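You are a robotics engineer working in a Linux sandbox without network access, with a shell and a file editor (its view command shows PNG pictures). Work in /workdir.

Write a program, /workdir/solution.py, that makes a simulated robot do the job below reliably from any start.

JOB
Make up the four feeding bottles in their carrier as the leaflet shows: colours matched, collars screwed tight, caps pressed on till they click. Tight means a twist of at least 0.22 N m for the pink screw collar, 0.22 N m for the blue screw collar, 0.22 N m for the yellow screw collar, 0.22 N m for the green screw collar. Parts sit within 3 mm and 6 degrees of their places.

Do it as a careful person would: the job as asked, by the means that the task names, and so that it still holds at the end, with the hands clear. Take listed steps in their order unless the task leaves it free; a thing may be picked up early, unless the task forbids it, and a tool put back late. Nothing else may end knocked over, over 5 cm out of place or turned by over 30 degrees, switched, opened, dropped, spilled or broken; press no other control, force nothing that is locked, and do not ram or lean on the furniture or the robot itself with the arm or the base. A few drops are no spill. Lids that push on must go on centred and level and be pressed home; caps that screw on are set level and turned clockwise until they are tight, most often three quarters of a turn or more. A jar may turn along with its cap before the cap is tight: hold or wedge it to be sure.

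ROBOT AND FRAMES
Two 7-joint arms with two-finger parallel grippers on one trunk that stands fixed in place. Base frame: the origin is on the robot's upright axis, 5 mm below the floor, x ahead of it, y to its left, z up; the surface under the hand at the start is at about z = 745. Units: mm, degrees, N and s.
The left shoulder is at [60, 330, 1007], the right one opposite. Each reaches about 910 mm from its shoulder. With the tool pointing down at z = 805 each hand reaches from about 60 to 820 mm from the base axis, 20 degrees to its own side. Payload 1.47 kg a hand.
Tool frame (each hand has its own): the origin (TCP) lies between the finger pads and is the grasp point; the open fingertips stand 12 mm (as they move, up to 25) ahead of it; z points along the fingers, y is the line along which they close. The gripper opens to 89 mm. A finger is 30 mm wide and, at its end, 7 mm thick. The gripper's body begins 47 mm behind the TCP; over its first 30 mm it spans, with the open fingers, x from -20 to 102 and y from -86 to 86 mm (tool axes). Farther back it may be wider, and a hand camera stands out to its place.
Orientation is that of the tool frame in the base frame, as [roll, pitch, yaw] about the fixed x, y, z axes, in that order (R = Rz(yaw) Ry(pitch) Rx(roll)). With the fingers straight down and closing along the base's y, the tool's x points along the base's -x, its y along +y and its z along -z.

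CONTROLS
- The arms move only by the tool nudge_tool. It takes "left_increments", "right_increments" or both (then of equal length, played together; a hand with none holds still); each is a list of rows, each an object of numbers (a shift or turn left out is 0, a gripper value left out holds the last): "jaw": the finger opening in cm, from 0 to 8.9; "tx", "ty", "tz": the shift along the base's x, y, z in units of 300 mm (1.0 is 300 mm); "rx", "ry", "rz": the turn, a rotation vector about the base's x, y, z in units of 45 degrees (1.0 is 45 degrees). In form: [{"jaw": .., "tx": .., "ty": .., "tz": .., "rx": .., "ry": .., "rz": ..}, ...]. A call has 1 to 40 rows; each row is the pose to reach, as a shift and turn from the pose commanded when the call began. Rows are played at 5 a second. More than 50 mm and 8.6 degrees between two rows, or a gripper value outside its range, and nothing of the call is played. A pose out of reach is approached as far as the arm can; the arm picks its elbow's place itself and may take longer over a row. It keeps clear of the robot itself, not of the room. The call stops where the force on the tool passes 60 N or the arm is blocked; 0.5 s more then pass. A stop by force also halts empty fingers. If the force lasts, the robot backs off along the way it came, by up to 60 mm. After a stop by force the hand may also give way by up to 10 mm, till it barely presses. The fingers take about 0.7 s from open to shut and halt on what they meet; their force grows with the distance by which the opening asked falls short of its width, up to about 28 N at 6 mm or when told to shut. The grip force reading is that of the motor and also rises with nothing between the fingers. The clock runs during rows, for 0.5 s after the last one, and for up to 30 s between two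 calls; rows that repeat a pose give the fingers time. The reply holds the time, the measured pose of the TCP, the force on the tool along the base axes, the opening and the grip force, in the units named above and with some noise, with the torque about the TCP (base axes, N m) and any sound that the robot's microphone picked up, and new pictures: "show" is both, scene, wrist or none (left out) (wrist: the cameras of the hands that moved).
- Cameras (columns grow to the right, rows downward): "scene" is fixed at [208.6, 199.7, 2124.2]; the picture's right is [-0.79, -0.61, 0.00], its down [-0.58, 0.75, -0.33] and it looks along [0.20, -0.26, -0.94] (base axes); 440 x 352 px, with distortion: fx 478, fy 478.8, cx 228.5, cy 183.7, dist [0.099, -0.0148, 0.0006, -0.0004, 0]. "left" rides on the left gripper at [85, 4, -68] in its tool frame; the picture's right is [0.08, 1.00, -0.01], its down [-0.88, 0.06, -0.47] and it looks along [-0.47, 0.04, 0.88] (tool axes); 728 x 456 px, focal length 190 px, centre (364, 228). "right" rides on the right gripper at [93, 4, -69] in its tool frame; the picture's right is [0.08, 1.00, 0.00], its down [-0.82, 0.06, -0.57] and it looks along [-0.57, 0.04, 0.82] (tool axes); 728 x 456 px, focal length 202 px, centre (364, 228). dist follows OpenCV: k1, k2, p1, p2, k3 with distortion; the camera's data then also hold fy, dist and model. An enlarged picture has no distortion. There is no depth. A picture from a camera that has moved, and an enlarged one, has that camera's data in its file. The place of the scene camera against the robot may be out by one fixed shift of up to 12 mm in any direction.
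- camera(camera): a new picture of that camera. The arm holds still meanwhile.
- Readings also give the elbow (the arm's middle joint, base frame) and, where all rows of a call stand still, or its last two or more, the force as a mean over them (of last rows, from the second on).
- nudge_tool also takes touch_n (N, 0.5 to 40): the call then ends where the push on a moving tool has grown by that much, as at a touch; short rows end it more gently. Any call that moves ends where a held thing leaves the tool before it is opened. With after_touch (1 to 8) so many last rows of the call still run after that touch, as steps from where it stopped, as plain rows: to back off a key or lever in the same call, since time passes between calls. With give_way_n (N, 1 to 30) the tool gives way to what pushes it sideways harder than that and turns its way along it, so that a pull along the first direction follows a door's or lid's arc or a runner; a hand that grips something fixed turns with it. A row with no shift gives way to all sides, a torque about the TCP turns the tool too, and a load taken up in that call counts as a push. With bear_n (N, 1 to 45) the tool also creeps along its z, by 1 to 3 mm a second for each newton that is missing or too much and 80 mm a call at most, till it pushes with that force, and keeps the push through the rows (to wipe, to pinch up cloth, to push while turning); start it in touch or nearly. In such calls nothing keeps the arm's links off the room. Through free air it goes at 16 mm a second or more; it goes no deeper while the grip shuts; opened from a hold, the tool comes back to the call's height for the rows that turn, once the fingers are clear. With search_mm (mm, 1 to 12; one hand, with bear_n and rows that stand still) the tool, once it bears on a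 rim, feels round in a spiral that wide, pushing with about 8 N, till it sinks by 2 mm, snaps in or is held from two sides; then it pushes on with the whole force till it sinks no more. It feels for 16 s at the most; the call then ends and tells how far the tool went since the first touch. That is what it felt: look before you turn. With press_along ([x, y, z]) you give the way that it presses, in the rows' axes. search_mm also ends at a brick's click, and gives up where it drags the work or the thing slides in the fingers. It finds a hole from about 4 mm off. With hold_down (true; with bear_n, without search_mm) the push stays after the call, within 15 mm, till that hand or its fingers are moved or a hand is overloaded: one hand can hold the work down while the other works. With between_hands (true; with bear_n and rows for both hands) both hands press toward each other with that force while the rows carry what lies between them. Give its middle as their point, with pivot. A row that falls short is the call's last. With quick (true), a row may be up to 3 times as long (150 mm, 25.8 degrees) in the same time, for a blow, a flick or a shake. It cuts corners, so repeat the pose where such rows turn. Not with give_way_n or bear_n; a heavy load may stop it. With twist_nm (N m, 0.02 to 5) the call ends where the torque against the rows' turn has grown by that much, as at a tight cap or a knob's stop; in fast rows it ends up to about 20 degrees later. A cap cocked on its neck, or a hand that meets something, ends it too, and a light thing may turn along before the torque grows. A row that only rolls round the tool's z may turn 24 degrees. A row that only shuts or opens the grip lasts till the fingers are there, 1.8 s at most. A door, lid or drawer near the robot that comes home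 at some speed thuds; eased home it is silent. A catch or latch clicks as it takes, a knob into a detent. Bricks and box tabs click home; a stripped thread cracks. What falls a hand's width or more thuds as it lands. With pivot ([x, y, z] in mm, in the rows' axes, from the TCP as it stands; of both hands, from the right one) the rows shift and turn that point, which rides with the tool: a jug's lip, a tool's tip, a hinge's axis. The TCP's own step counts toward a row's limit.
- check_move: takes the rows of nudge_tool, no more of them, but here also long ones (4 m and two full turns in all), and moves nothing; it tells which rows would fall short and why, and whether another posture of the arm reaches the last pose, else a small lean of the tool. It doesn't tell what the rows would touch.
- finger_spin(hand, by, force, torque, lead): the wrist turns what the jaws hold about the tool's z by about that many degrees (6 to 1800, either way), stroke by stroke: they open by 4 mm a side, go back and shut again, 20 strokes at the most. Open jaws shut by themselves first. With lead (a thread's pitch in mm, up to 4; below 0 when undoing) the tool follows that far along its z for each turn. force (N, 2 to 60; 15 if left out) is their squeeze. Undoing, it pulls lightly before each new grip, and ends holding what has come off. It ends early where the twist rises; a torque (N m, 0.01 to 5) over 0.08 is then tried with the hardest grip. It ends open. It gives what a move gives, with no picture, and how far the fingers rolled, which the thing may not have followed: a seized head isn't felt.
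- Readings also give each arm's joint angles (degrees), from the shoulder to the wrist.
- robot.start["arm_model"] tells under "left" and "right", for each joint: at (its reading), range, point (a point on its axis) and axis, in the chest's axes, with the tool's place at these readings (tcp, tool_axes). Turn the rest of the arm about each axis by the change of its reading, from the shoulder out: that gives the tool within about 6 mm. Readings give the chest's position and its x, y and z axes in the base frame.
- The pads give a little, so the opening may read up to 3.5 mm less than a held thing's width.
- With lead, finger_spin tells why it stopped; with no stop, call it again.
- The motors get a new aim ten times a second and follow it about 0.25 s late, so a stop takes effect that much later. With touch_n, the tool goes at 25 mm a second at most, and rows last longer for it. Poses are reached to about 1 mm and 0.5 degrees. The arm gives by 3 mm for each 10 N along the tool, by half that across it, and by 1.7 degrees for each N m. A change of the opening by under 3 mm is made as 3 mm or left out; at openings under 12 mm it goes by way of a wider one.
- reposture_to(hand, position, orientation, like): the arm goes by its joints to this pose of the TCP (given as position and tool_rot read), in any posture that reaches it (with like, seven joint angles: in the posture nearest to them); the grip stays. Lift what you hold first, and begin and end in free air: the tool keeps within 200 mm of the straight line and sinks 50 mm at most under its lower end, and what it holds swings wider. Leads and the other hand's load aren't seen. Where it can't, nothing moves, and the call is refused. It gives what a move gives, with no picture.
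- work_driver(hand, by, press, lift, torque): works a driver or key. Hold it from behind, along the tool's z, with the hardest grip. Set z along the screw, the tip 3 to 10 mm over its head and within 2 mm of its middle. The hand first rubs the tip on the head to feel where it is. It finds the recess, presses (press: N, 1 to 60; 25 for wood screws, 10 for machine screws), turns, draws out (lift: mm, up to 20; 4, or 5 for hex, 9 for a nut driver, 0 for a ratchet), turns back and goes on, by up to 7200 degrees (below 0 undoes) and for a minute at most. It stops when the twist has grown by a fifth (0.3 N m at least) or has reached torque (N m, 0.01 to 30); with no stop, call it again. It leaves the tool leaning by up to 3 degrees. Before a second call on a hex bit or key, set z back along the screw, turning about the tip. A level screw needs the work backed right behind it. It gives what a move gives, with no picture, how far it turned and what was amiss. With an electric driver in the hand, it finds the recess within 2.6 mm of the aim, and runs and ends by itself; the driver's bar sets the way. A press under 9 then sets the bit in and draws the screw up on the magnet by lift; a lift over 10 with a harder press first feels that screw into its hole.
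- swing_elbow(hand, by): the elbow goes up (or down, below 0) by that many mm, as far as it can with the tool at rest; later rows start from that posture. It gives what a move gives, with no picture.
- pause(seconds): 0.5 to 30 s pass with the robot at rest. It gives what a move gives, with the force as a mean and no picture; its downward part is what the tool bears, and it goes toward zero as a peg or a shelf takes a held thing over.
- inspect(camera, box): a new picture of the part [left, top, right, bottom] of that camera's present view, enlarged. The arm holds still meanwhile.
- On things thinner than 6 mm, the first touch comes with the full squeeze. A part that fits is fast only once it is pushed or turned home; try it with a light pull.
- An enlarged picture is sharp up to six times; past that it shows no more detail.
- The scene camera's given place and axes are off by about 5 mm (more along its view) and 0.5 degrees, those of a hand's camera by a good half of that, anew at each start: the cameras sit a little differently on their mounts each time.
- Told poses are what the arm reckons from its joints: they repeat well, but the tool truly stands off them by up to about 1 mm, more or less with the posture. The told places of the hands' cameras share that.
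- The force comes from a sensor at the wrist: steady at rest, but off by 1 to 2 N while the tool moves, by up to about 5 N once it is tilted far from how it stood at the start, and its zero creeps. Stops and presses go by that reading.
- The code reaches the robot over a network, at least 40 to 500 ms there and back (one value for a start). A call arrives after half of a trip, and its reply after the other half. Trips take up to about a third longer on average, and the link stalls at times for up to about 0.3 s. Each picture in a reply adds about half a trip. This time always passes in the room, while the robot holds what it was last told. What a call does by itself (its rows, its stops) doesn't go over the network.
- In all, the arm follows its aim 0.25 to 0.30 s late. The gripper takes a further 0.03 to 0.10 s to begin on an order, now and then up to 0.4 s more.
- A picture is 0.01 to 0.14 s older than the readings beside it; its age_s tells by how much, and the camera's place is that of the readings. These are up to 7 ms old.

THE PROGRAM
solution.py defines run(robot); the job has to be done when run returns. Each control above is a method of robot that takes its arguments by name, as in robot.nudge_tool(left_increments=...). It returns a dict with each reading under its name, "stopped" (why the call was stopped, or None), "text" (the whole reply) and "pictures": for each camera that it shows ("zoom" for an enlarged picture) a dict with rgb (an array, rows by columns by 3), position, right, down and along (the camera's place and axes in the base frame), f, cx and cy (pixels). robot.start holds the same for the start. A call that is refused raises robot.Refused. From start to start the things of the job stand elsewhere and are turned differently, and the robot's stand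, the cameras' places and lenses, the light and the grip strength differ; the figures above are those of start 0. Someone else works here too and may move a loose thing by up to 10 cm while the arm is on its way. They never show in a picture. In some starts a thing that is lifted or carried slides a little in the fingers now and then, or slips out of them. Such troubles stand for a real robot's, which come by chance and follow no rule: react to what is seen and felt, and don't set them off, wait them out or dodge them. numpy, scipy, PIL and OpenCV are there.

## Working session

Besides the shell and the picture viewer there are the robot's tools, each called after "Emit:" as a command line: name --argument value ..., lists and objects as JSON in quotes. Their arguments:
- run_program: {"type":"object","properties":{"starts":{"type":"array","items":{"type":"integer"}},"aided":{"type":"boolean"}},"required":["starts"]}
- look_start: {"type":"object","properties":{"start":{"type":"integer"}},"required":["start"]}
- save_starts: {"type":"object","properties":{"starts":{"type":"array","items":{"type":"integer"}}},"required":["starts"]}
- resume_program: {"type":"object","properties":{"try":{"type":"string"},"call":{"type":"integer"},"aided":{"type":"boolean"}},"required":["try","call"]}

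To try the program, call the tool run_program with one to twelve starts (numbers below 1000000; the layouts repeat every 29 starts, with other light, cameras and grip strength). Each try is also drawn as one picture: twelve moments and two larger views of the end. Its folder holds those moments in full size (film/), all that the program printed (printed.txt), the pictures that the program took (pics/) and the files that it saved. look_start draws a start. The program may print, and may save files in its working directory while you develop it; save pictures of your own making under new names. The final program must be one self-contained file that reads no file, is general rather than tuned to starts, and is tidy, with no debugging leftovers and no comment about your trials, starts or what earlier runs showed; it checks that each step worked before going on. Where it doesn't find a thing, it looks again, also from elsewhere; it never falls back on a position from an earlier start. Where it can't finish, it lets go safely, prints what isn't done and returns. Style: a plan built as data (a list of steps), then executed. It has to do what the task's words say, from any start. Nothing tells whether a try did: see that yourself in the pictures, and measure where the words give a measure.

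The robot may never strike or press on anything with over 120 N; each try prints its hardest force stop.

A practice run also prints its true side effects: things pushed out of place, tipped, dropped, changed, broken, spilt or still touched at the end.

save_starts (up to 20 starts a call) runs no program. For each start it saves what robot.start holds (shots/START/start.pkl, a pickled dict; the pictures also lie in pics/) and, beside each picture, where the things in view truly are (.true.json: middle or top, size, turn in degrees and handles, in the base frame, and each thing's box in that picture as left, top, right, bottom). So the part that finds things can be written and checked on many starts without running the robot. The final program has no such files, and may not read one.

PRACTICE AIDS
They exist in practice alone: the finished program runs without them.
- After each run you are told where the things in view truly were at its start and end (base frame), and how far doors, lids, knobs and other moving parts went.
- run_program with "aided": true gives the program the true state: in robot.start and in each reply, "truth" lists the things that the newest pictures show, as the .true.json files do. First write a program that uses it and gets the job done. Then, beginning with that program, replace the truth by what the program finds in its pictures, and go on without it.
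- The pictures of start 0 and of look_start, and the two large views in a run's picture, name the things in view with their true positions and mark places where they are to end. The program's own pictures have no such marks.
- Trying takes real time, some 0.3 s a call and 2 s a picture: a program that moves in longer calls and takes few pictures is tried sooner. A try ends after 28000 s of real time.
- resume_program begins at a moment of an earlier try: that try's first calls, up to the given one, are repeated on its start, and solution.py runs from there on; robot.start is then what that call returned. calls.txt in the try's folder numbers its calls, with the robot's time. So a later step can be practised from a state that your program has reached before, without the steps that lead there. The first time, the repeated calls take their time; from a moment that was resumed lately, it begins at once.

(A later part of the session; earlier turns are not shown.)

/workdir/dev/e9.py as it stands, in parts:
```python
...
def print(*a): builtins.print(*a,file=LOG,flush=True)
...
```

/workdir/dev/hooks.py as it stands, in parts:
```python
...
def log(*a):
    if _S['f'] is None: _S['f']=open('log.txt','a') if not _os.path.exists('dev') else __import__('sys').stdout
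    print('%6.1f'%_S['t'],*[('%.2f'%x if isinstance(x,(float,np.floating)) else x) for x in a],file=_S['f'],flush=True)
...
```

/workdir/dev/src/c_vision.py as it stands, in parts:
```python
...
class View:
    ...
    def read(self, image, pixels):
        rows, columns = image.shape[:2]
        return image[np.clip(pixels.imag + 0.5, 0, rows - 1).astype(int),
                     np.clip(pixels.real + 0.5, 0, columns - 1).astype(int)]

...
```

```bash
cd /workdir && grep -n "TROUBLE\|STEP" runs/020_start34/log.txt | cut -c1-140 | head -80; grep -n -m1 -B22 -A14 "TROUBLE" runs/020_start34/log.txt | cut -c1-220
```

```text
1:   0.0 STEP 0 unfold the arms 0 cpu 0
4:  14.2 STEP 1 find the carrier and the parts 0 cpu 0
35: 152.6 STEP 2 have the carrier within reach 0 cpu 64
36: 152.6 STEP 3 stand the bottles in their pockets 0 cpu 69
47: 217.2 STEP 4 stand the bottles in their pockets 0 cpu 71
58: 251.0 STEP 5 stand the bottles in their pockets 0 cpu 73
69: 290.4 STEP 6 stand the bottles in their pockets 0 cpu 75
80: 324.0 STEP 7 put in the vent tubes 0 cpu 77
91: 369.9 STEP 8 put in the vent tubes 0 cpu 85
107: 446.0 STEP 9 put in the vent tubes 0 cpu 97
118: 483.4 STEP 10 put in the vent tubes 0 cpu 101
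129: 519.8 STEP 11 put on the teats 0 cpu 105
142: 560.5 STEP 12 put on the teats 0 cpu 108
148: 581.8 TROUBLE put on the teats the teat is not seen in the fingers
167: 662.2 STEP 13 put on the teats 1 cpu 130
181: 716.2 STEP 14 put on the teats 0 cpu 132
187: 738.0 TROUBLE put on the teats the teat is not seen in the fingers
205: 820.9 STEP 15 put on the teats 1 cpu 155
211: 857.6 TROUBLE put on the teats the teat is not seen in the fingers
229: 939.6 STEP 16 put on the teats 2 cpu 176
235: 979.3 TROUBLE put on the teats the teat is not seen in the fingers
253:1069.0 STEP 17 put on the teats 3 cpu 199
259:1108.7 TROUBLE put on the teats the teat is not seen in the fingers
277:1194.8 STEP 18 put on the teats 4 cpu 222
290:1250.1 STEP 19 put on the teats 0 cpu 224
296:1271.5 TROUBLE put on the teats the teat is not seen in the fingers
313:1344.9 STEP 20 put on the teats 1 cpu 247
326:1394.6 STEP 21 screw on the collars 0 cpu 249
337:1432.3 STEP 22 screw on the collars 0 cpu 251
361:1565.6 STEP 23 screw on the collars 0 cpu 253
372:1603.1 STEP 24 screw on the collars 0 cpu 255
395:1734.0 STEP 25 screw on the collars 0 cpu 256
407:1773.0 STEP 26 screw on the collars 0 cpu 258
413:1807.4 TROUBLE screw on the collars row 1 steps farther than a row can; nothing moved
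425:1886.3 STEP 27 screw on the collars 1 cpu 275
431:1929.1 TROUBLE screw on the collars row 1 steps farther than a row can; nothing moved
443:2011.4 STEP 28 screw on the collars 2 cpu 293
455:2056.8 STEP 29 screw on the collars 0 cpu 296
459:2069.1 TROUBLE screw on the collars the right hand was held up on its way
470:2135.8 STEP 30 screw on the collars 1 cpu 310
474:2154.2 TROUBLE screw on the collars the right hand was held up on its way
485:2217.0 STEP 31 screw on the collars 2 cpu 324
491:2257.8 TROUBLE screw on the collars row 1 steps farther than a row can; nothing moved
502:2337.3 STEP 32 screw on the collars 3 cpu 339
506:2356.1 TROUBLE screw on the collars the right hand was held up on its way
517:2425.9 STEP 33 screw on the collars 4 cpu 353
523:2466.7 TROUBLE screw on the collars row 1 steps farther than a row can; nothing moved
534:2545.4 STEP 34 screw on the collars 5 cpu 366
538:2563.7 TROUBLE screw on the collars the right hand was held up on its way
126- 514.6 placed tube left -0.6 [ 0.6 -0.  -0.6] [ 0.7 -0.5  1.1]
127- 519.8 top tube yellow [-0.1 -0.1  0.1] tilt 0.2
128- 519.8 shows tube teal [438.7 158.6 807.5] tilt 0.2 match 0.81 colour 0.92
129- 519.8 STEP 11 put on the teats 0 cpu 105
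130- 519.8 choice 0.09 [ 495.8 -141.5  749.9] 0.00 left 0.00 32.44 160 0.08 blue
131- 533.3 shows teat latex [ 496.  -141.4  751.6] tilt 0.2 match 0.77 colour 0.89
132- 540.9 grasp teat width 32.4 opening 27.5 force 12.8
133- 546.3 load [-0.9  0.   2.4] lean 0.8 0.32 0.43
134- 546.3 shows teat latex [520.7  94.8 910.6] tilt 0.7 match 0.43 colour 0.87
135- 546.3 carrier [492.7 118.2 747.5] 9.0 0.53
136- 546.3 shows tube teal [547.6  79.1 807.4] tilt 0.0 match 0.65 colour 0.91
137- 551.7    short left [548.7  78.5 904.2] [549.   78.5 911.8] 0.19
138- 551.7 placed teat left 6.9 [ 0.3 -0.   6.9] [ 0.3  0.4 -0.6]
139- 555.0    again [0. 0. 0.] left -0.6
140- 560.5 top teat blue [ 0.3 -0.2 -0. ] tilt 0.1
141- 560.5 shows teat latex [547.9  78.9 872.9] tilt 0.1 match 0.66 colour 0.88
142- 560.5 STEP 12 put on the teats 0 cpu 108
143- 560.5 choice 0.18 [457.3 429.5 750.3] 0.00 left 0.00 32.44 180 0.15 pink
144- 566.1 shows teat latex [458.  429.9 751.6] tilt 0.2 match 0.78 colour 0.89
145- 573.8 grasp teat width 32.4 opening 28.8 force 2.8
146- 579.6 load [ 0.1 -0.   0.3] lean 0.5 0.33 0.35
147- 579.6 shows teat latex [518.4 177.5 942.9] tilt 0.5 match 0.33 colour 0.89
148: 581.8 TROUBLE put on the teats the teat is not seen in the fingers
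149- 591.8    short left [465.  419.5 778.5] [465.3 419.6 781.5] 0.23
150- 644.6 carrier again (array([491.6, 116.7, 747.6]), np.float64(9.173688848236353), np.float64(0.556552919190694)) (array([491.8, 116.6, 747.6]), np.float64(9.116726031517082), np.float64(0.5368310012680195))
151- 662.2 shows teat latex [531.4 172.4 872.6] tilt 0.2 match 0.32 colour 0.00
152- 662.2 shows collar blue [539.7  82.3 863.6] tilt 14.7 match 0.25 colour 0.03
153- 662.2 shows teat latex [454.1  63.7 871.9] tilt 0.3 match 0.29 colour 0.00
154- 662.2 shows teat latex [439.2 157.6 870.7] tilt 0.3 match 0.35 colour 0.00
155- 662.2 stock collar yellow [429.8 -96.4 762.2] tilt 0 match 0.73
156- 662.2 stock cap None [ 564.5 -113.3  772.2] tilt 0 match 0.66
157- 662.2 stock cap None [ 496.4 -246.2  772.5] tilt 0 match 0.66
158- 662.2 stock collar blue [486.2 -46.4 762.2] tilt 0 match 0.64
159- 662.2 stock teat latex [ 413.2 -182.4  769.8] tilt 0 match 0.64
160- 662.2 stock collar green [456.8 521.9 762.7] tilt 0 match 0.63
161- 662.2 stock teat latex [379.9 407.7 769.5] tilt 0 match 0.62
162- 662.2 stock collar pink [399.8 480.1 762.4] tilt 0 match 0.60
```

```bash
cd /workdir && cat dev/src/c_vision.py
```

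```text
# ---------------------------------------------------------------- seeing

@dataclass
class Lens:
    """What has been learnt about a hand camera: the error of its mount and its colour cast."""
    error: np.ndarray = field(default_factory=lambda: np.zeros(6))
    gain: np.ndarray = field(default_factory=lambda: np.ones(3))


def edge_field(rgb):
    """Edges as complex numbers: the angle is twice that of the edge's normal, size 1 is barely visible."""
    rgb = cv2.GaussianBlur(rgb, (0, 0), 0.8)
    slope = (cv2.Sobel(rgb, -1, 1, 0) + 1j * cv2.Sobel(rgb, -1, 0, 1)) / 8
    edges = (slope ** 2).mean(-1)
    return (edges / (2.5 * np.median(np.abs(edges)) + (0.3 + rgb.mean(-1) / 200) ** 2)).astype(np.complex64)


def soften(edges, blur):
    edges = edges / (np.abs(edges) + 4)
    return cv2.GaussianBlur(edges[..., None].view(np.float32), (0, 0), blur).view(np.complex64)[..., 0]


class View:
    """One picture with its camera; pixels are complex numbers (column + i row)."""

    def __init__(self, picture, lens, blinds=()):
        self.lens, self.rgb, self.f = lens, np.float32(picture["rgb"]), picture["f"]
        self.centre = complex(picture["cx"] - 0.5, picture["cy"] - 0.5)
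        self.told = np.array(picture["position"]), np.array([picture[k] for k in ("right", "down", "along")]).T
        self.open = np.pad(np.ones(np.subtract(self.rgb.shape[:2], 6), np.float32), 3)
        for *point, radius in blinds:
            if (point - self.eye) @ self.axes[:, 2] > 1.5 * radius:
                rim = self.pixels(point + circle(1, 0.5) * (radius + 1.5) @ frame(unit(point - self.eye)).T)
                cv2.fillConvexPoly(self.open, np.int32(np.c_[rim.real, rim.imag]), 0)
        self.edges = edge_field(self.rgb) * self.open

    @property
    def eye(self):
        return self.told[0] + self.told[1] @ self.lens.error[:3]

    @property
    def axes(self):
        return self.told[1] @ Rot.from_rotvec(self.lens.error[3:], degrees=True).as_matrix()

    def pixels(self, points):
        local = (points - self.eye.astype(points.dtype)) @ self.axes.astype(points.dtype)
        return self.centre + self.f * (local[..., 0] + 1j * local[..., 1]) / np.maximum(local[..., 2], 1)

    def read(self, image, pixels):
        rows, columns = image.shape[:2]
        return image[np.clip(pixels.imag + 0.5, 0, rows - 1).astype(int),
                     np.clip(pixels.real + 0.5, 0, columns - 1).astype(int)]

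    def trust(self, points):
        """How well the picture shows each point: best from close by, not at all where it is blind."""
        return self.read(self.open, self.pixels(points)) * (300 / length(points - self.eye)) ** 4

    def hsv(self):
        return cv2.split(cv2.cvtColor(cv2.blur(self.rgb, (3, 3)) * np.float32(self.lens.gain), cv2.COLOR_RGB2HSV))

    def likeness(self, colour):
        """How much each pixel looks like a colour, or like white for None."""
        hue, saturation, value = self.hsv()
        if colour is None:
            return np.exp(-(saturation / 0.22) ** 2) * value / np.percentile(value, 99.5)
        off = (hue - HUES[colour] + 180) % 360 - 180
        return np.exp(-(off / 28) ** 2) * np.tanh((saturation / 0.42) ** 2) * np.minimum(value / 40, 1)


def facing(foot, axis, eye):
    """Axes of a part (or of a stack of poses) with x toward an eye."""
    return frame(axis, np.cross(axis, eye - foot) + 1e-6)


class Trace:
    """One part's outline in one view, with the picture's edges sampled across it."""

    STEP = 0.15

    def __init__(self, view, part, cover, reach):
        axes = facing(part.foot, part.axis, view.eye)
        local, tangents = outline(part.kind, (view.eye - part.foot) @ axes / part.size)
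        points = part.foot + local * part.size @ axes.T
        shown = view.read(view.open, view.pixels(points)) > 0
        for other in cover:
            shown[shown] = ~other.hides(points[shown], view.eye)
        self.view, self.side, self.local, points = view, axes[:, 1], local[shown], points[shown]
        self.pixels = view.pixels(points)
        across = unit(np.cross(tangents[shown] @ axes.T, points - view.eye))
        normal = 1j * (view.pixels(points + 0.1 * tangents[shown] @ axes.T) - self.pixels) + 1e-9
        self.normal = normal * ((view.pixels(points + across) - self.pixels) / normal).real
        self.peaks = self.edge_peaks(int(reach / self.STEP))

    def edge_peaks(self, count):
        """Strength (0 to 1) of the edges that run along the outline, at each step across it."""
        if not len(self.pixels):
            return np.zeros((0, 2 * count + 1), np.float32)
        at = np.complex64(self.pixels[:, None] + self.normal[:, None] * self.STEP * np.arange(-count - 1, count + 2))
        edges = cv2.remap(self.view.edges[..., None].view(np.float32), at[..., None].view(np.float32), None,
                          cv2.INTER_CUBIC).view(np.complex64)[..., 0]
        power = np.maximum((edges * (np.abs(self.normal) / self.normal)[:, None] ** 2).real - 0.6 * np.abs(edges), 0)
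        peak = (power[:, 1:-1] > power[:, :-2]) & (power[:, 1:-1] >= power[:, 2:])
        return np.float32(peak * (power ** 1.5 / (power ** 1.5 + 2))[:, 1:-1])

    def offsets(self, part):
        """How far, across itself, the outline moves when the part takes another pose."""
        points = part.foot + self.local * part.size @ frame(part.axis, self.side).T
        return ((self.view.pixels(points) - self.pixels) / self.normal).real


def spread_peaks(peaks, blur):
    """Each peak widened to a bell, keeping the highest where bells overlap."""
    out = peaks.copy()
    for k in range(1, min(int(2.5 * blur / Trace.STEP) + 1, peaks.shape[1])):
        bell = np.float32(np.exp(-0.5 * (k * Trace.STEP / blur) ** 2))
        np.maximum(out[:, k:], peaks[:, :-k] * bell, out=out[:, k:])
        np.maximum(out[:, :-k], peaks[:, k:] * bell, out=out[:, :-k])
    return out


def fit(views, posed, spread, cover=()):
    """Lay outlines on the pictures' edges.

    posed(values) gives the parts for some free values, each expected within about its spread of zero.
    Returns the parts at the best values, each with its match.
    """
    spread, x, random = np.array(spread, float), np.zeros(len(spread)), np.random.default_rng(0)
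    grain = max(0.3, 0.6 * min(length(posed(x)[0].foot - view.eye) / view.f for view in views))
    for reach, blurs in ((12, (4, 3, 2, 1.5, 1)), (4, (1.5, 1)), (4, ())):
        parts = posed(x * spread)
        traces = [(i, Trace(view, part, [*cover, *(p for p in parts if p is not part)], reach))
                  for view in views for i, part in enumerate(parts)]
        peaks = np.vstack([trace.peaks for _, trace in traces])
        if len(peaks) < 15:
            return [replace(part, match=0.0) for part in parts]
        nudged = [posed((x + 0.01 * e) * spread) for e in np.eye(len(x))]
        J = np.array([np.concatenate([trace.offsets(n[i]) for i, trace in traces]) for n in nudged]).T * 100
        across = (np.arange(peaks.shape[1]) - peaks.shape[1] // 2) * Trace.STEP
        step, scatter = np.zeros(len(x)), np.eye(len(x)) * (reach / 12) ** 3
        for blur in blurs:
            tries = np.vstack([step, random.multivariate_normal(step, scatter, 150 * len(x))])
            few = slice(None, None, len(peaks) // 300 + 1)
            table = np.pad(spread_peaks(peaks[few], min(blur * grain, 2))[:, 1:-1], ((0, 0), (1, 1)))
            cells = np.clip((tries @ J[few].T - across[0]) / Trace.STEP + 0.5, 0, len(across) - 1).astype(int)
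            score = table[np.arange(len(table)), cells].mean(1) - 0.004 * ((x + tries) ** 2).sum(1)
            best = tries[np.argsort(-score)[:8 * len(x)]]
            step, scatter = best[0], np.atleast_2d(np.cov(best.T)) + 1e-4 * np.eye(len(x))
        for _ in range(8):
            pull = peaks * np.exp(-0.5 * ((across - (J @ step)[:, None]) / (1.3 * grain)) ** 2)
            weight, target = pull.max(1), across[pull.argmax(1)]
            step = np.linalg.solve(J.T * weight @ J + 2 * np.eye(len(x)), J.T * weight @ target - 2 * x)
        x = x + step
    owner = np.concatenate([np.full(len(trace.peaks), i) for i, trace in traces])
    return [replace(part, match=weight[owner == i].sum() / max((owner == i).sum(), 15))
            for i, part in enumerate(posed(x * spread))]


def refit(views, part, shift, lean=0.01, cover=()):
    """Fit one part's place and lean, given how far each may be off."""
    return fit(views, lambda v: [part.moved(v[:3], v[3:])], [*shift, lean, lean], cover)[0]


def plainer(near, far):
    """Of two fits the one that assumes less, unless the other is clearly better."""
    return far if far.match > near.match + 0.06 else near


def colour_share(views, maps, points):
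    """The mean of per-view likeness maps at points, weighted by how well each view shows them."""
    trust = np.array([view.trust(points) for view in views])
    seen = np.array([view.read(image, view.pixels(points)) for view, image in zip(views, maps)])
    return (trust * seen).sum(0) / (trust.sum(0) + 0.02)


def core_points(kind, size, foot, axis):
    ring = (circle(1, 1.1) * kind.core[0] + Z * kind.core[1]) * size
    return foot[..., None, :] + ring @ np.swapaxes(frame(axis), -1, -2)


def shows(views, part, least=0.6):
    """Whether a fitted part is really there, going by its outline and its colour."""
    points = core_points(part.kind, part.size, part.foot, part.axis)
    seen = points[sum(view.trust(points) for view in views) > 0]
    share = colour_share(views, [view.likeness(part.colour) for view in views], seen).sum() / max(len(seen), 1)
    log("shows", part.kind.name, part.colour, part.foot, "tilt %.1f match %.2f colour %.2f" % (part.tilt, part.match, share))  #dev
    keep(views, part)  #dev
    return part.match + 0.8 * min(share, 0.28) + 0.18 * bool(part.kind.clear) > least


def in_batches(function, *arrays):
    """A function of rows, applied a few thousand rows at a time to spare memory."""
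    return np.concatenate([function(*(a[i:i + 4000] for a in arrays)) for i in range(0, len(arrays[0]), 4000)])


def search(views, kind, size, colour, spots, tilts, count):
    """The likeliest poses of a kind of part that rests at one of the tilts over one of the spots."""
    maps = [view.likeness(colour) for view in views]
    edges = [soften(view.edges, 1.0) for view in views]
    busy = [cv2.blur(np.abs(soften(view.edges, 1.5)) ** 2, (int(view.f / 6),) * 2) for view in views]

    def promise(cores):
        share = colour_share(views, maps, core_points(kind, size, cores - Z * size * kind.core[1], Z)).mean(1)
        return share * np.tanh(colour_share(views, busy, cores) / 0.035) ** 2

    def merit(feet, axes):
        middles = feet + axes * size * height(kind) / 2
        total, weight = np.zeros(len(feet)), np.full(len(feet), 0.05)
        for view, soft in zip(views, edges):
            trust = view.trust(middles)
            near = trust > 0.1
            table = outlines(kind)[(angle(axes[near], view.eye - middles[near]) / 5).astype(int)]
            table = table @ np.float32(size * facing(feet[near], axes[near], view.eye).transpose(0, 2, 1))[:, None]
            points = np.float32(feet[near])[:, None] + table[:, 0]
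            pixels = view.pixels(points)
            run = view.pixels(points + table[:, 1]) - pixels + 1e-6
            total[near] -= trust[near] * (view.read(soft, pixels) * np.conj(run) / run).real.mean(1)
            weight[near] += trust[near] * view.read(view.open, pixels).mean(1)
        return total / weight * np.sqrt(colour_share(views, maps, core_points(kind, size, feet, axes)).mean(1))

    feet, axes = [], []
    for tilt in tilts:
        heads = leaning(tilt, np.linspace(0, 360, int(45 * np.sin(np.radians(tilt))) + 1, endpoint=False))
        cores = spots + Z * size * (rest_height(kind, tilt) + kind.core[1] * heads[0, 2])
        cores = cores[np.argsort(-in_batches(promise, cores))[:int(40000 / len(heads) ** 0.9)]]
        feet.append((cores[:, None] - heads * size * kind.core[1]).reshape(-1, 3))
        axes.append(np.tile(heads, (len(cores), 1)))
    feet, axes, found = np.vstack(feet), np.vstack(axes), []
    score, middles = in_batches(merit, feet, axes), feet + axes * size * height(kind) / 2
    for _ in range(count):
        i = score.argmax()
        found.append(Part(kind, feet[i].copy(), axes[i].copy(), size, colour, score[i]))
        score[(length(middles - middles[i]) < 15) & (axes @ axes[i] > 0.85)] = -1
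    return found


CELL, CHART = 3.0, ((120, 1170), (-750, 750))


def chart(views, z, draw):
    """A plan of the level z, as the mean over views of draw(view, its pixels of the plan's cells)."""
    x, y = np.meshgrid(np.arange(*CHART[0], CELL), np.arange(*CHART[1], CELL))
    points = np.dstack([x, y, np.full_like(x, z)])
    trust = [cv2.erode(view.trust(points), np.ones((5, 5))) for view in views]
    return sum(t * draw(view, view.pixels(points)) for t, view in zip(trust, views)) / (sum(trust) + 0.01)


def draw_edges(view, pixels):
    flat = cv2.remap(cv2.blur(view.rgb, (2, 2)), np.float32(pixels.real + 0.5), np.float32(pixels.imag + 0.5),
                     cv2.INTER_LINEAR, borderMode=cv2.BORDER_REFLECT)
    return soften(edge_field(flat), 0.5)


def stamp_on(plan, points, weights, yaws, allowed=True):
    """Best score, place and yaw of a pattern of weighted points on a plan; complex weights are edges."""
    half, best = int(length(points).max() / CELL) + 2, (-np.inf,)
    for yaw in yaws:
        cells = np.round(points @ turn(Z, yaw)[:2, :2].T / CELL).astype(int) + half
        stamp = np.zeros((2 * half + 1,) * 2, np.complex64)
        np.add.at(stamp, (cells[:, 1], cells[:, 0]), weights * np.exp(2j * np.radians(yaw) * np.iscomplexobj(weights)))
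        score = allowed * sum(cv2.filter2D(np.float32(part(plan)), -1, part(stamp), borderType=cv2.BORDER_CONSTANT)
                              for part in (np.real, np.imag)) / np.abs(weights).sum()
        row, column = np.unravel_index(score.argmax(), score.shape)
        if score[row, column] > best[0]:
            best = score[row, column], np.array([CHART[0][0] + column * CELL, CHART[1][0] + row * CELL]), yaw
    return best


@dataclass
class Carrier:
    centre: np.ndarray      # on the table
    yaw: float
    size: float
    match: float = 0.0

    def rings(self):
        feet = self.centre + self.size * (leaning(90, self.yaw + 45 + 90 * np.arange(4)) * PITCH * 2 ** 0.5 + Z * PLATE)
        return [Part(RING, foot, Z, self.size) for foot in feet]

    def refit(self, views, shift, yaw, size=1e-5, cover=()):
        rings = fit(views, lambda v: Carrier(self.centre + v[:3], self.yaw + v[3], self.size + v[4]).rings(),
                    [*shift, yaw, size], cover)
        across, size = rings[0].foot - rings[1].foot, rings[0].size
        return Carrier(np.mean([ring.foot for ring in rings], 0) - Z * PLATE * size,
                       np.degrees(np.arctan2(across[1], across[0])), size, np.mean([ring.match for ring in rings]))


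def spot_carrier(views, table, sizes):
    """The carrier's four rings in whichever view shows them best, for a guess of the table's height."""
    out, best = circle(31, 3), []
    for view, size in product(views, sizes):
        plan = chart([view], table + size * (PLATE + height(RING)), draw_edges)
        points = np.vstack([ring.foot + out * RING.core[0] * size for ring in Carrier(0 * Z, 0, size).rings()])
        score, place, yaw = stamp_on(plan, points[:, :2], np.tile((out @ [1, 1j, 0]) ** 2, 4), range(-45, 45, 5))
        best.append((score, Carrier(np.array([*place, table]), yaw, size, score), view))
    return max(best, key=lambda b: b[0])[1:]


def calibrate(lens, views, carrier, plate=None):
    """Find a camera's mount error from views of the carrier from several sides; returns the carrier.

    plate is the height of the carrier's plate where a touch has told it.
    """
    def jostled(start, v):
        spin = Rot.from_rotvec(v[3:], degrees=True).as_matrix()
        return [replace(r, foot=start.centre + v[:3] + spin @ (r.foot - start.centre), axis=spin @ Z)
                for r in start.rings()]

    def marks(view, rings):
        return view.pixels(np.array([ring.at(z) for ring in rings for z in (0, height(RING))]))

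    def misses(v):
        lens.error = v[:6]
        rings = Carrier(v[6:9], *v[9:]).rings()
        off = np.concatenate([(marks(view, rings) - seen) * length(view.eye - v[6:9]) / view.f for view, seen in good])
        level = (v[8] - carrier.centre[2]) / 30 if plate is None else v[8] + PLATE * v[10] - plate
        return np.r_[off.real, off.imag, v[:3] / 8, v[3:6] * 1.2, level]

    good = []
    for view in views:
        rough = carrier.refit([view], (5, 5, 5), 1.5)
        rings = fit([view], lambda v: jostled(rough, v), [1, 1, 1, 0.5, 0.5, 0.3])
        if np.median([ring.match for ring in rings]) > 0.5:
            good.append((view, marks(view, rings)))
    if len(good) < 3:
        raise Trouble("the carrier is not where it was seen")
    v = least_squares(misses, np.r_[lens.error, carrier.centre, carrier.yaw, carrier.size], x_scale="jac").x
    if np.abs(misses(v)).max() > 2:
        lens.error = np.zeros(6)
        raise Trouble("the views of the carrier disagree")
    return Carrier(v[6:9], *v[9:], 1.0)
```

```bash
cd /workdir && grep "load \|grasp" runs/020_start34/log.txt | cut -c1-140; sed -n '407,413p;425,431p;443,459p;470,474p' runs/020_start34/log.txt | cut -c1-260; ls runs/020_start34/k*teat* | head -40; cat dev/mont.py; python3 dev/mont.py a 3 runs/020_start34/k0546_teat.jpg runs/020_start34/k0579_teat.jpg runs/020_start34/k073*_teat.jpg runs/020_start34/k085*_teat.jpg runs/020_start34/k097*_teat.jpg runs/020_start34/k126*_teat.jpg
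```

```text
 200.3 grasp bottle width 54.2 opening 53.8 force 27.7
 205.8 load [-0.4 -0.3  0. ] lean 0.2 0.65 0.65
 230.2 grasp bottle width 54.2 opening 54.4 force 28.0
 236.7 load [-0.2  0.5  0.4] lean 0.2 0.59 0.59
 269.4 grasp bottle width 54.2 opening 54.1 force 27.6
 275.9 load [0.3 0.1 0.2] lean 0.5 0.53 0.53
 304.0 grasp bottle width 54.2 opening 54.4 force 27.0
 309.5 load [0.3 0.1 0.2] lean 0.0 0.58 0.58
 349.1 grasp tube width 22.4 opening 22.4 force 27.9
 355.6 load [-3.1  0.8  1.4] lean 0.9 0.37 0.60
 394.5 grasp tube width 8.0 opening 8.0 force 27.6
 411.1 load [0.6 0.3 0. ] lean 0.4 0.61 0.62
 418.3 grasp tube width 22.4 opening 22.4 force 27.9
 432.8 load [-0.2  0.3 -0. ] lean 0.3 0.78 0.78
 464.1 grasp tube width 22.4 opening 22.4 force 27.6
 469.9 load [-0.4 -0.1  0. ] lean 0.1 0.75 0.76
 500.3 grasp tube width 22.4 opening 22.4 force 28.4
 506.5 load [0.3 0.3 0.4] lean 0.3 0.82 0.83
 540.9 grasp teat width 32.4 opening 27.5 force 12.8
 546.3 load [-0.9  0.   2.4] lean 0.8 0.32 0.43
 573.8 grasp teat width 32.4 opening 28.8 force 2.8
 579.6 load [ 0.1 -0.   0.3] lean 0.5 0.33 0.35
 692.9 grasp teat width 32.4 opening 28.8 force 3.1
 699.4 load [-0.6 -0.   3.7] lean 0.1 0.23 0.40
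 729.0 grasp teat width 32.4 opening 28.8 force 3.9
 736.0 load [ 0.9 -0.   0.7] lean 0.5 0.31 0.33
 849.5 grasp teat width 32.4 opening 28.2 force 2.5
 855.4 load [ 0.4 -0.2  0.4] lean 0.2 0.35 0.37
 969.6 grasp teat width 32.4 opening 28.8 force 3.2
 977.2 load [0.3 0.1 0.2] lean 0.2 0.24 0.29
1100.7 grasp teat width 32.4 opening 28.8 force 2.4
1106.6 load [0.  0.1 0.1] lean 0.2 0.37 0.38
1225.9 grasp teat width 32.4 opening 28.5 force 3.0
1235.0 load [-0.4  0.2  6.9] lean 1.1 0.16 0.41
1263.3 grasp teat width 32.4 opening 28.8 force 2.9
1269.2 load [ 0.2 -0.   0.4] lean 0.2 0.32 0.35
1373.9 grasp teat width 32.4 opening 29.1 force 3.2
1379.6 load [0.2 0.2 0.4] lean 0.3 0.38 0.42
1413.1 grasp collar width 56.1 opening 56.3 force 27.8
1419.1 load [0.1 1.  0.8] lean 0.3 0.58 0.59
1584.2 grasp collar width 56.1 opening 57.0 force 28.2
1590.0 load [0.2 0.3 0.5] lean 0.5 0.57 0.58
1751.5 grasp collar width 56.1 opening 57.0 force 27.6
1759.8 load [0.5 0.1 0.6] lean 0.0 0.54 0.53
2036.0 grasp collar width 56.1 opening 57.0 force 27.6
2043.1 load [0.4 0.5 0.8] lean 0.0 0.59 0.59
1773.0 STEP 26 screw on the collars 0 cpu 258
1773.0 twist green 2.26 left [ 0.3  0.9 -0.2] [450.6  56.8 833.9] [ 65.8  52.6  -7.6  86.4 -47.8 103.8 145.6] turner tilt 12.00 12
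1796.5 shows collar green [452.8  64.2 865.3] tilt 0.0 match 0.74 colour 0.68
1805.3    told right ['right hand out of reach, approached as far as the arm can: row 3 (row 3: the arm would meet the other arm; short by 0.0 mm and 3.0 degrees)']
1805.3    short right [453.1  63.6 892.9] [451.9  63.8 892.6] 43.20
1805.3    told left ['right hand out of reach, approached as far as the arm can: row 3 (row 3: the arm would meet the other arm; short by 0.0 mm and 3.0 degrees)']
1807.4 TROUBLE screw on the collars row 1 steps farther than a row can; nothing moved
1886.3 STEP 27 screw on the collars 1 cpu 275
1886.3 twist green 2.26 left [ 0.3  0.9 -0.2] [450.5  55.4 833.9] [ 65.9  52.8  -7.6  86.  -47.7 104.  145.5] turner tilt 12.00 12
1919.5 shows collar green [453.5  63.8 865.2] tilt 0.1 match 0.73 colour 0.69
1927.2    told right ['right hand out of reach, approached as far as the arm can: row 3 (row 3: the arm would meet the other arm; short by 0.0 mm and 6.0 degrees)']
1927.2    short right [453.8  63.2 892.8] [452.9  63.4 892.3] 46.40
1927.2    told left ['right hand out of reach, approached as far as the arm can: row 3 (row 3: the arm would meet the other arm; short by 0.0 mm and 6.0 degrees)']
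1929.1 TROUBLE screw on the collars row 1 steps farther than a row can; nothing moved
2011.4 STEP 28 screw on the collars 2 cpu 293
2011.4 choice 0.30 [430.1 -95.8 751. ] 0.00 left 0.00 56.05 140 0.16 yellow
2023.1 shows collar yellow [429.9 -95.8 751.9] tilt 0.2 match 0.73 colour 0.94
2036.0 grasp collar width 56.1 opening 57.0 force 27.6
2043.1 load [0.4 0.5 0.8] lean 0.0 0.59 0.59
2043.1 shows collar yellow [411.1 168.5 943.9] tilt 0.1 match 0.59 colour 0.98
2043.1 carrier [492.3 118.7 747.6] 8.9 0.31
2043.1 shows teat latex [438.2 158.4 872.9] tilt 0.0 match 0.66 colour 0.89
2051.0    short left [437.4 159.2 889.9] [437.9 158.9 890.6] 0.23
2051.0 placed collar left -0.0 [ 0.5 -0.3 -0. ] [-0.7  0.1  1.2]
2056.8 top collar yellow [0.2 0.3 0.2] tilt 0.1
2056.8 shows collar yellow [438.4 158.8 864.8] tilt 0.1 match 0.66 colour 0.98
2056.8 STEP 29 screw on the collars 0 cpu 296
2056.8 twist yellow 2.35 right [ 0.9 -0.5 -0.2] [431.5 162.3 833.9] [ 80.6  59.7  -7.7  74.4 -66.5  90.5 134.5] turner tilt 12.00 11
2069.1    told right ['right hand out of reach, approached as far as the arm can: row 24 (row 24: the arm would meet the other arm; short by 7.0 mm and 1.0 degrees)']
2069.1    short right [431.5 162.3 958.9] [436.1 157.  959.4] 1.13
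2069.1 TROUBLE screw on the collars the right hand was held up on its way
2135.8 STEP 30 screw on the collars 1 cpu 310
2135.8 twist yellow 2.35 right [ 0.9 -0.5 -0.2] [431.5 161.9 833.9] [ 80.6  59.6  -7.7  74.5 -66.5  90.5 134.6] turner tilt 12.00 11
2154.2    told right ['right hand out of reach, approached as far as the arm can: row 24 (row 24: the arm would meet the other arm; short by 12.0 mm and 2.0 degrees)']
2154.2    short right [431.5 161.9 958.9] [438.9 151.7 959.5] 2.04
2154.2 TROUBLE screw on the collars the right hand was held up on its way
runs/020_start34/k0533_teat.jpg
runs/020_start34/k0546_teat.jpg
runs/020_start34/k0560_teat.jpg
runs/020_start34/k0566_teat.jpg
runs/020_start34/k0579_teat.jpg
runs/020_start34/k0662_teat.jpg
runs/020_start34/k0685_teat.jpg
runs/020_start34/k0699_teat.jpg
runs/020_start34/k0716_teat.jpg
runs/020_start34/k0721_teat.jpg
runs/020_start34/k0736_teat.jpg
runs/020_start34/k0820_teat.jpg
runs/020_start34/k0841_teat.jpg
runs/020_start34/k0855_teat.jpg
runs/020_start34/k0939_teat.jpg
runs/020_start34/k0962_teat.jpg
runs/020_start34/k0977_teat.jpg
runs/020_start34/k1069_teat.jpg
runs/020_start34/k1092_teat.jpg
runs/020_start34/k1106_teat.jpg
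runs/020_start34/k1194_teat.jpg
runs/020_start34/k1218_teat.jpg
runs/020_start34/k1235_teat.jpg
runs/020_start34/k1250_teat.jpg
runs/020_start34/k1255_teat.jpg
runs/020_start34/k1269_teat.jpg
runs/020_start34/k1344_teat.jpg
runs/020_start34/k1365_teat.jpg
runs/020_start34/k1379_teat.jpg
runs/020_start34/k1394_teat.jpg
runs/020_start34/k1419_teat.jpg
runs/020_start34/k1590_teat.jpg
runs/020_start34/k1759_teat.jpg
runs/020_start34/k2043_teat.jpg
import sys,cv2,numpy as np
out=sys.argv[1]; n=int(sys.argv[2]); fs=sys.argv[3:]
ims=[cv2.imread(f) for f in fs]
h=max(i.shape[0] for i in ims); w=max(i.shape[1] for i in ims)
L=[]
for i,f in zip(ims,fs):
    c=np.zeros((h,w,3),np.uint8); c[:i.shape[0],:i.shape[1]]=i
    cv2.putText(c,f.split('/')[-1][:-4],(4,16),0,0.55,(0,0,255),2); L.append(c)
while len(L)%n: L.append(L[0]*0)
M=np.vstack([np.hstack(L[i:i+n]) for i in range(0,len(L),n)])
if M.shape[1]>1200: M=cv2.resize(M,None,fx=1200/M.shape[1],fy=1200/M.shape[1],interpolation=cv2.INTER_AREA)
cv2.imwrite('/workdir/pics/'+out+'.png',M)
```

View /workdir/pics/a.png

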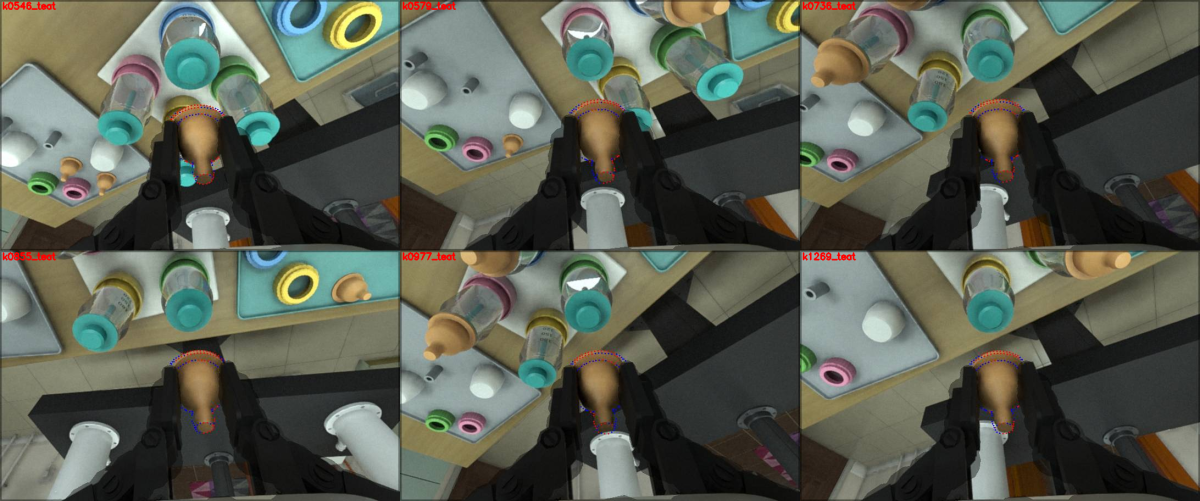

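```bash
cd /workdir && python3 - <<'E'
import cv2,numpy as np,glob
fs=['runs/020_start34/k0546_teat.jpg','runs/020_start34/k0977_teat.jpg']
import re
for r in ('020_start35','020_start52'):
    L=open(f'runs/{r}/log.txt').read().split('\n')
    for i,l in enumerate(L):
        if 'grasp teat' in l: print(r,l,L[i+1])
    i=[i for i,l in enumerate(L) if 'grasp teat' in l][1]; fs.append(f'runs/{r}/k%04d_teat.jpg'%float(L[i+1].split()[0]))
ims=[]
for f in fs:
    im=cv2.imread(f); h,w=im.shape[:2]; ims.append(cv2.resize(im[int(h*.36):int(h*.8),int(w*.38):int(w*.62)],(400,460),interpolation=cv2.INTER_CUBIC))
cv2.imwrite('pics/a.png',np.hstack(ims))
E
cat dev/src/b_parts.py | sed -n 1,75p
```

```text
020_start35  481.0 grasp teat width 33.4 opening 31.4 force 6.7  486.2 load [-0.2 -0.   0.3] lean 0.4 0.48 0.51
020_start35  510.2 grasp teat width 33.4 opening 30.7 force 8.2  514.8 load [-0.9 -0.   0.1] lean 0.2 0.46 0.50
020_start35  540.5 grasp teat width 33.4 opening 30.4 force 6.9  545.3 load [-0.7  0.  -0.1] lean 0.4 0.59 0.60
020_start35  569.8 grasp teat width 33.4 opening 30.7 force 7.5  575.9 load [-0.4  0.4 -0.2] lean 0.2 0.48 0.47
020_start52  496.1 grasp teat width 31.3 opening 27.6 force 3.3  501.6 load [-0.5  0.1  0. ] lean 0.0 0.44 0.48
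020_start52  524.8 grasp teat width 31.3 opening 28.3 force 3.3  530.0 load [-3.7 -0.1  3.2] lean 4.9 0.35 0.44
020_start52  566.9 grasp teat width 31.3 opening 27.6 force 3.5  572.1 load [-1.8 -0.1  4. ] lean 2.5 0.36 0.50
020_start52  596.1 grasp teat width 31.3 opening 27.6 force 3.3  601.7 load [-1.5 -0.4  2.5] lean 1.0 0.46 0.56

# ---------------------------------------------------------------- the parts

@dataclass(frozen=True)
class Kind:
    """A round part at its nominal size, with z measured from its foot."""
    name: str
    profile: tuple          # (radius, z) round its opaque cross-section, going up on the outside
    core: tuple             # (radius, z) of a circle that shows its colour from any side
    tilts: tuple = ()       # the tilts at which it can lie when it is not upright
    clear: tuple = ()       # (radius, z) up the outside of a see-through portion


BOTTLE = Kind("bottle", ((25.1, 0), (27.35, 2.5), (27.35, 46), (26.3, 46), (24.8, 4)), (26.5, 23), (90, 180),
              ((26.3, 46), (26.4, 85.5), (21.7, 94.5), (21.5, 110), (18.8, 110), (18.8, 100)))
TUBE = Kind("tube", ((0, 0), (3.9, 0), (3.9, 56), (15.5, 56), (17.7, 58.5), (17.7, 61.6), (21.1, 61.6), (21.1, 63.8),
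                     (10.9, 63.8), (10.9, 73.5), (9.1, 75.8), (0, 75.8)), (11, 63), (75, 86, 112, 135, 157, 180))
TEAT = Kind("teat", ((12, 0), (20.6, 0), (21.1, 3), (15.8, 3), (15.8, 16.2), (12, 20), (6, 25), (5.3, 27.5),
                     (5.9, 32.6), (4.5, 37.6), (0, 37.6), (0, 20), (12, 15)), (10, 8), (113, 180))
COLLAR = Kind("collar", ((22.7, 0), (27.3, 0), (27.3, 16), (23.7, 16), (23.7, 21.3), (22.4, 23.1),
                         (16.5, 23.1), (16.6, 22.4), (22.7, 20)), (23, 16), (90, 180))
CAP = Kind("cap", ((24.6, 0), (26.75, 0), (26.75, 17), (21.8, 37), (18.8, 41), (0, 41), (0, 39), (18, 39), (24.6, 17)),
           (14, 22), (90, 107, 180))
RING = Kind("ring", ((28.3, 0), (32.4, 0), (32.4, 25.5), (28.3, 24)), (30.3, 20))
POST = Kind("post", ((4.4, 0), (8, 0), (8, 30), (4.4, 30)), (7, 15))

HUES = {"pink": 340, "blue": 212, "green": 102, "yellow": 45, "latex": 33, "teal": 186}
COLOURS = ("pink", "blue", "green", "yellow")
PLATE, PITCH, TRAY_FLOOR, TRAY_RIM = 10, 46, 4, 12
CARRIER, TRAY, POSTS = (180, 180), (288, 269), ((102, 0), (34, -42))
LEAFLET, LEAFLET_LEAN = (400, 290), 27
SEATS = {BOTTLE: 0, TUBE: 48.2, TEAT: 112, COLLAR: 104, CAP: 115}      # feet above the bottle's foot
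TIGHT_SEAT, LEAD = 99, 4.0                                             # of the collar and its thread


@dataclass(eq=False)
class Part:
    kind: Kind
    foot: np.ndarray
    axis: np.ndarray
    size: float
    colour: str = None
    match: float = 0.0      # the share of its outline that the latest pictures showed

    def at(self, z):
        """The point of its axis at a nominal height above its foot."""
        return self.foot + self.axis * z * self.size

    @property
    def middle(self):
        return self.at(height(self.kind) / 2)

    @property
    def tilt(self):
        return angle(self.axis, Z)

    @property
    def fallen(self):
        return self.tilt > 20

    def cloud(self):
        return self.foot + skin(self.kind) * self.size @ frame(self.axis).T

    def moved(self, shift, lean=(0, 0)):
        """A copy shifted, and leant about its middle by two angles in degrees."""
        axis = unit(frame(self.axis) @ [*np.radians(lean), 1])
        return replace(self, foot=self.middle + shift - axis * length(self.middle - self.foot), axis=axis)

    def carried(self, p, R):
        """A copy turned by R and then shifted by p."""
        return replace(self, foot=p + R @ self.foot, axis=R @ self.axis)

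    def hides(self, points, eye):
        """Which points this part hides from an eye."""
        axes = frame(self.axis) / self.size
```

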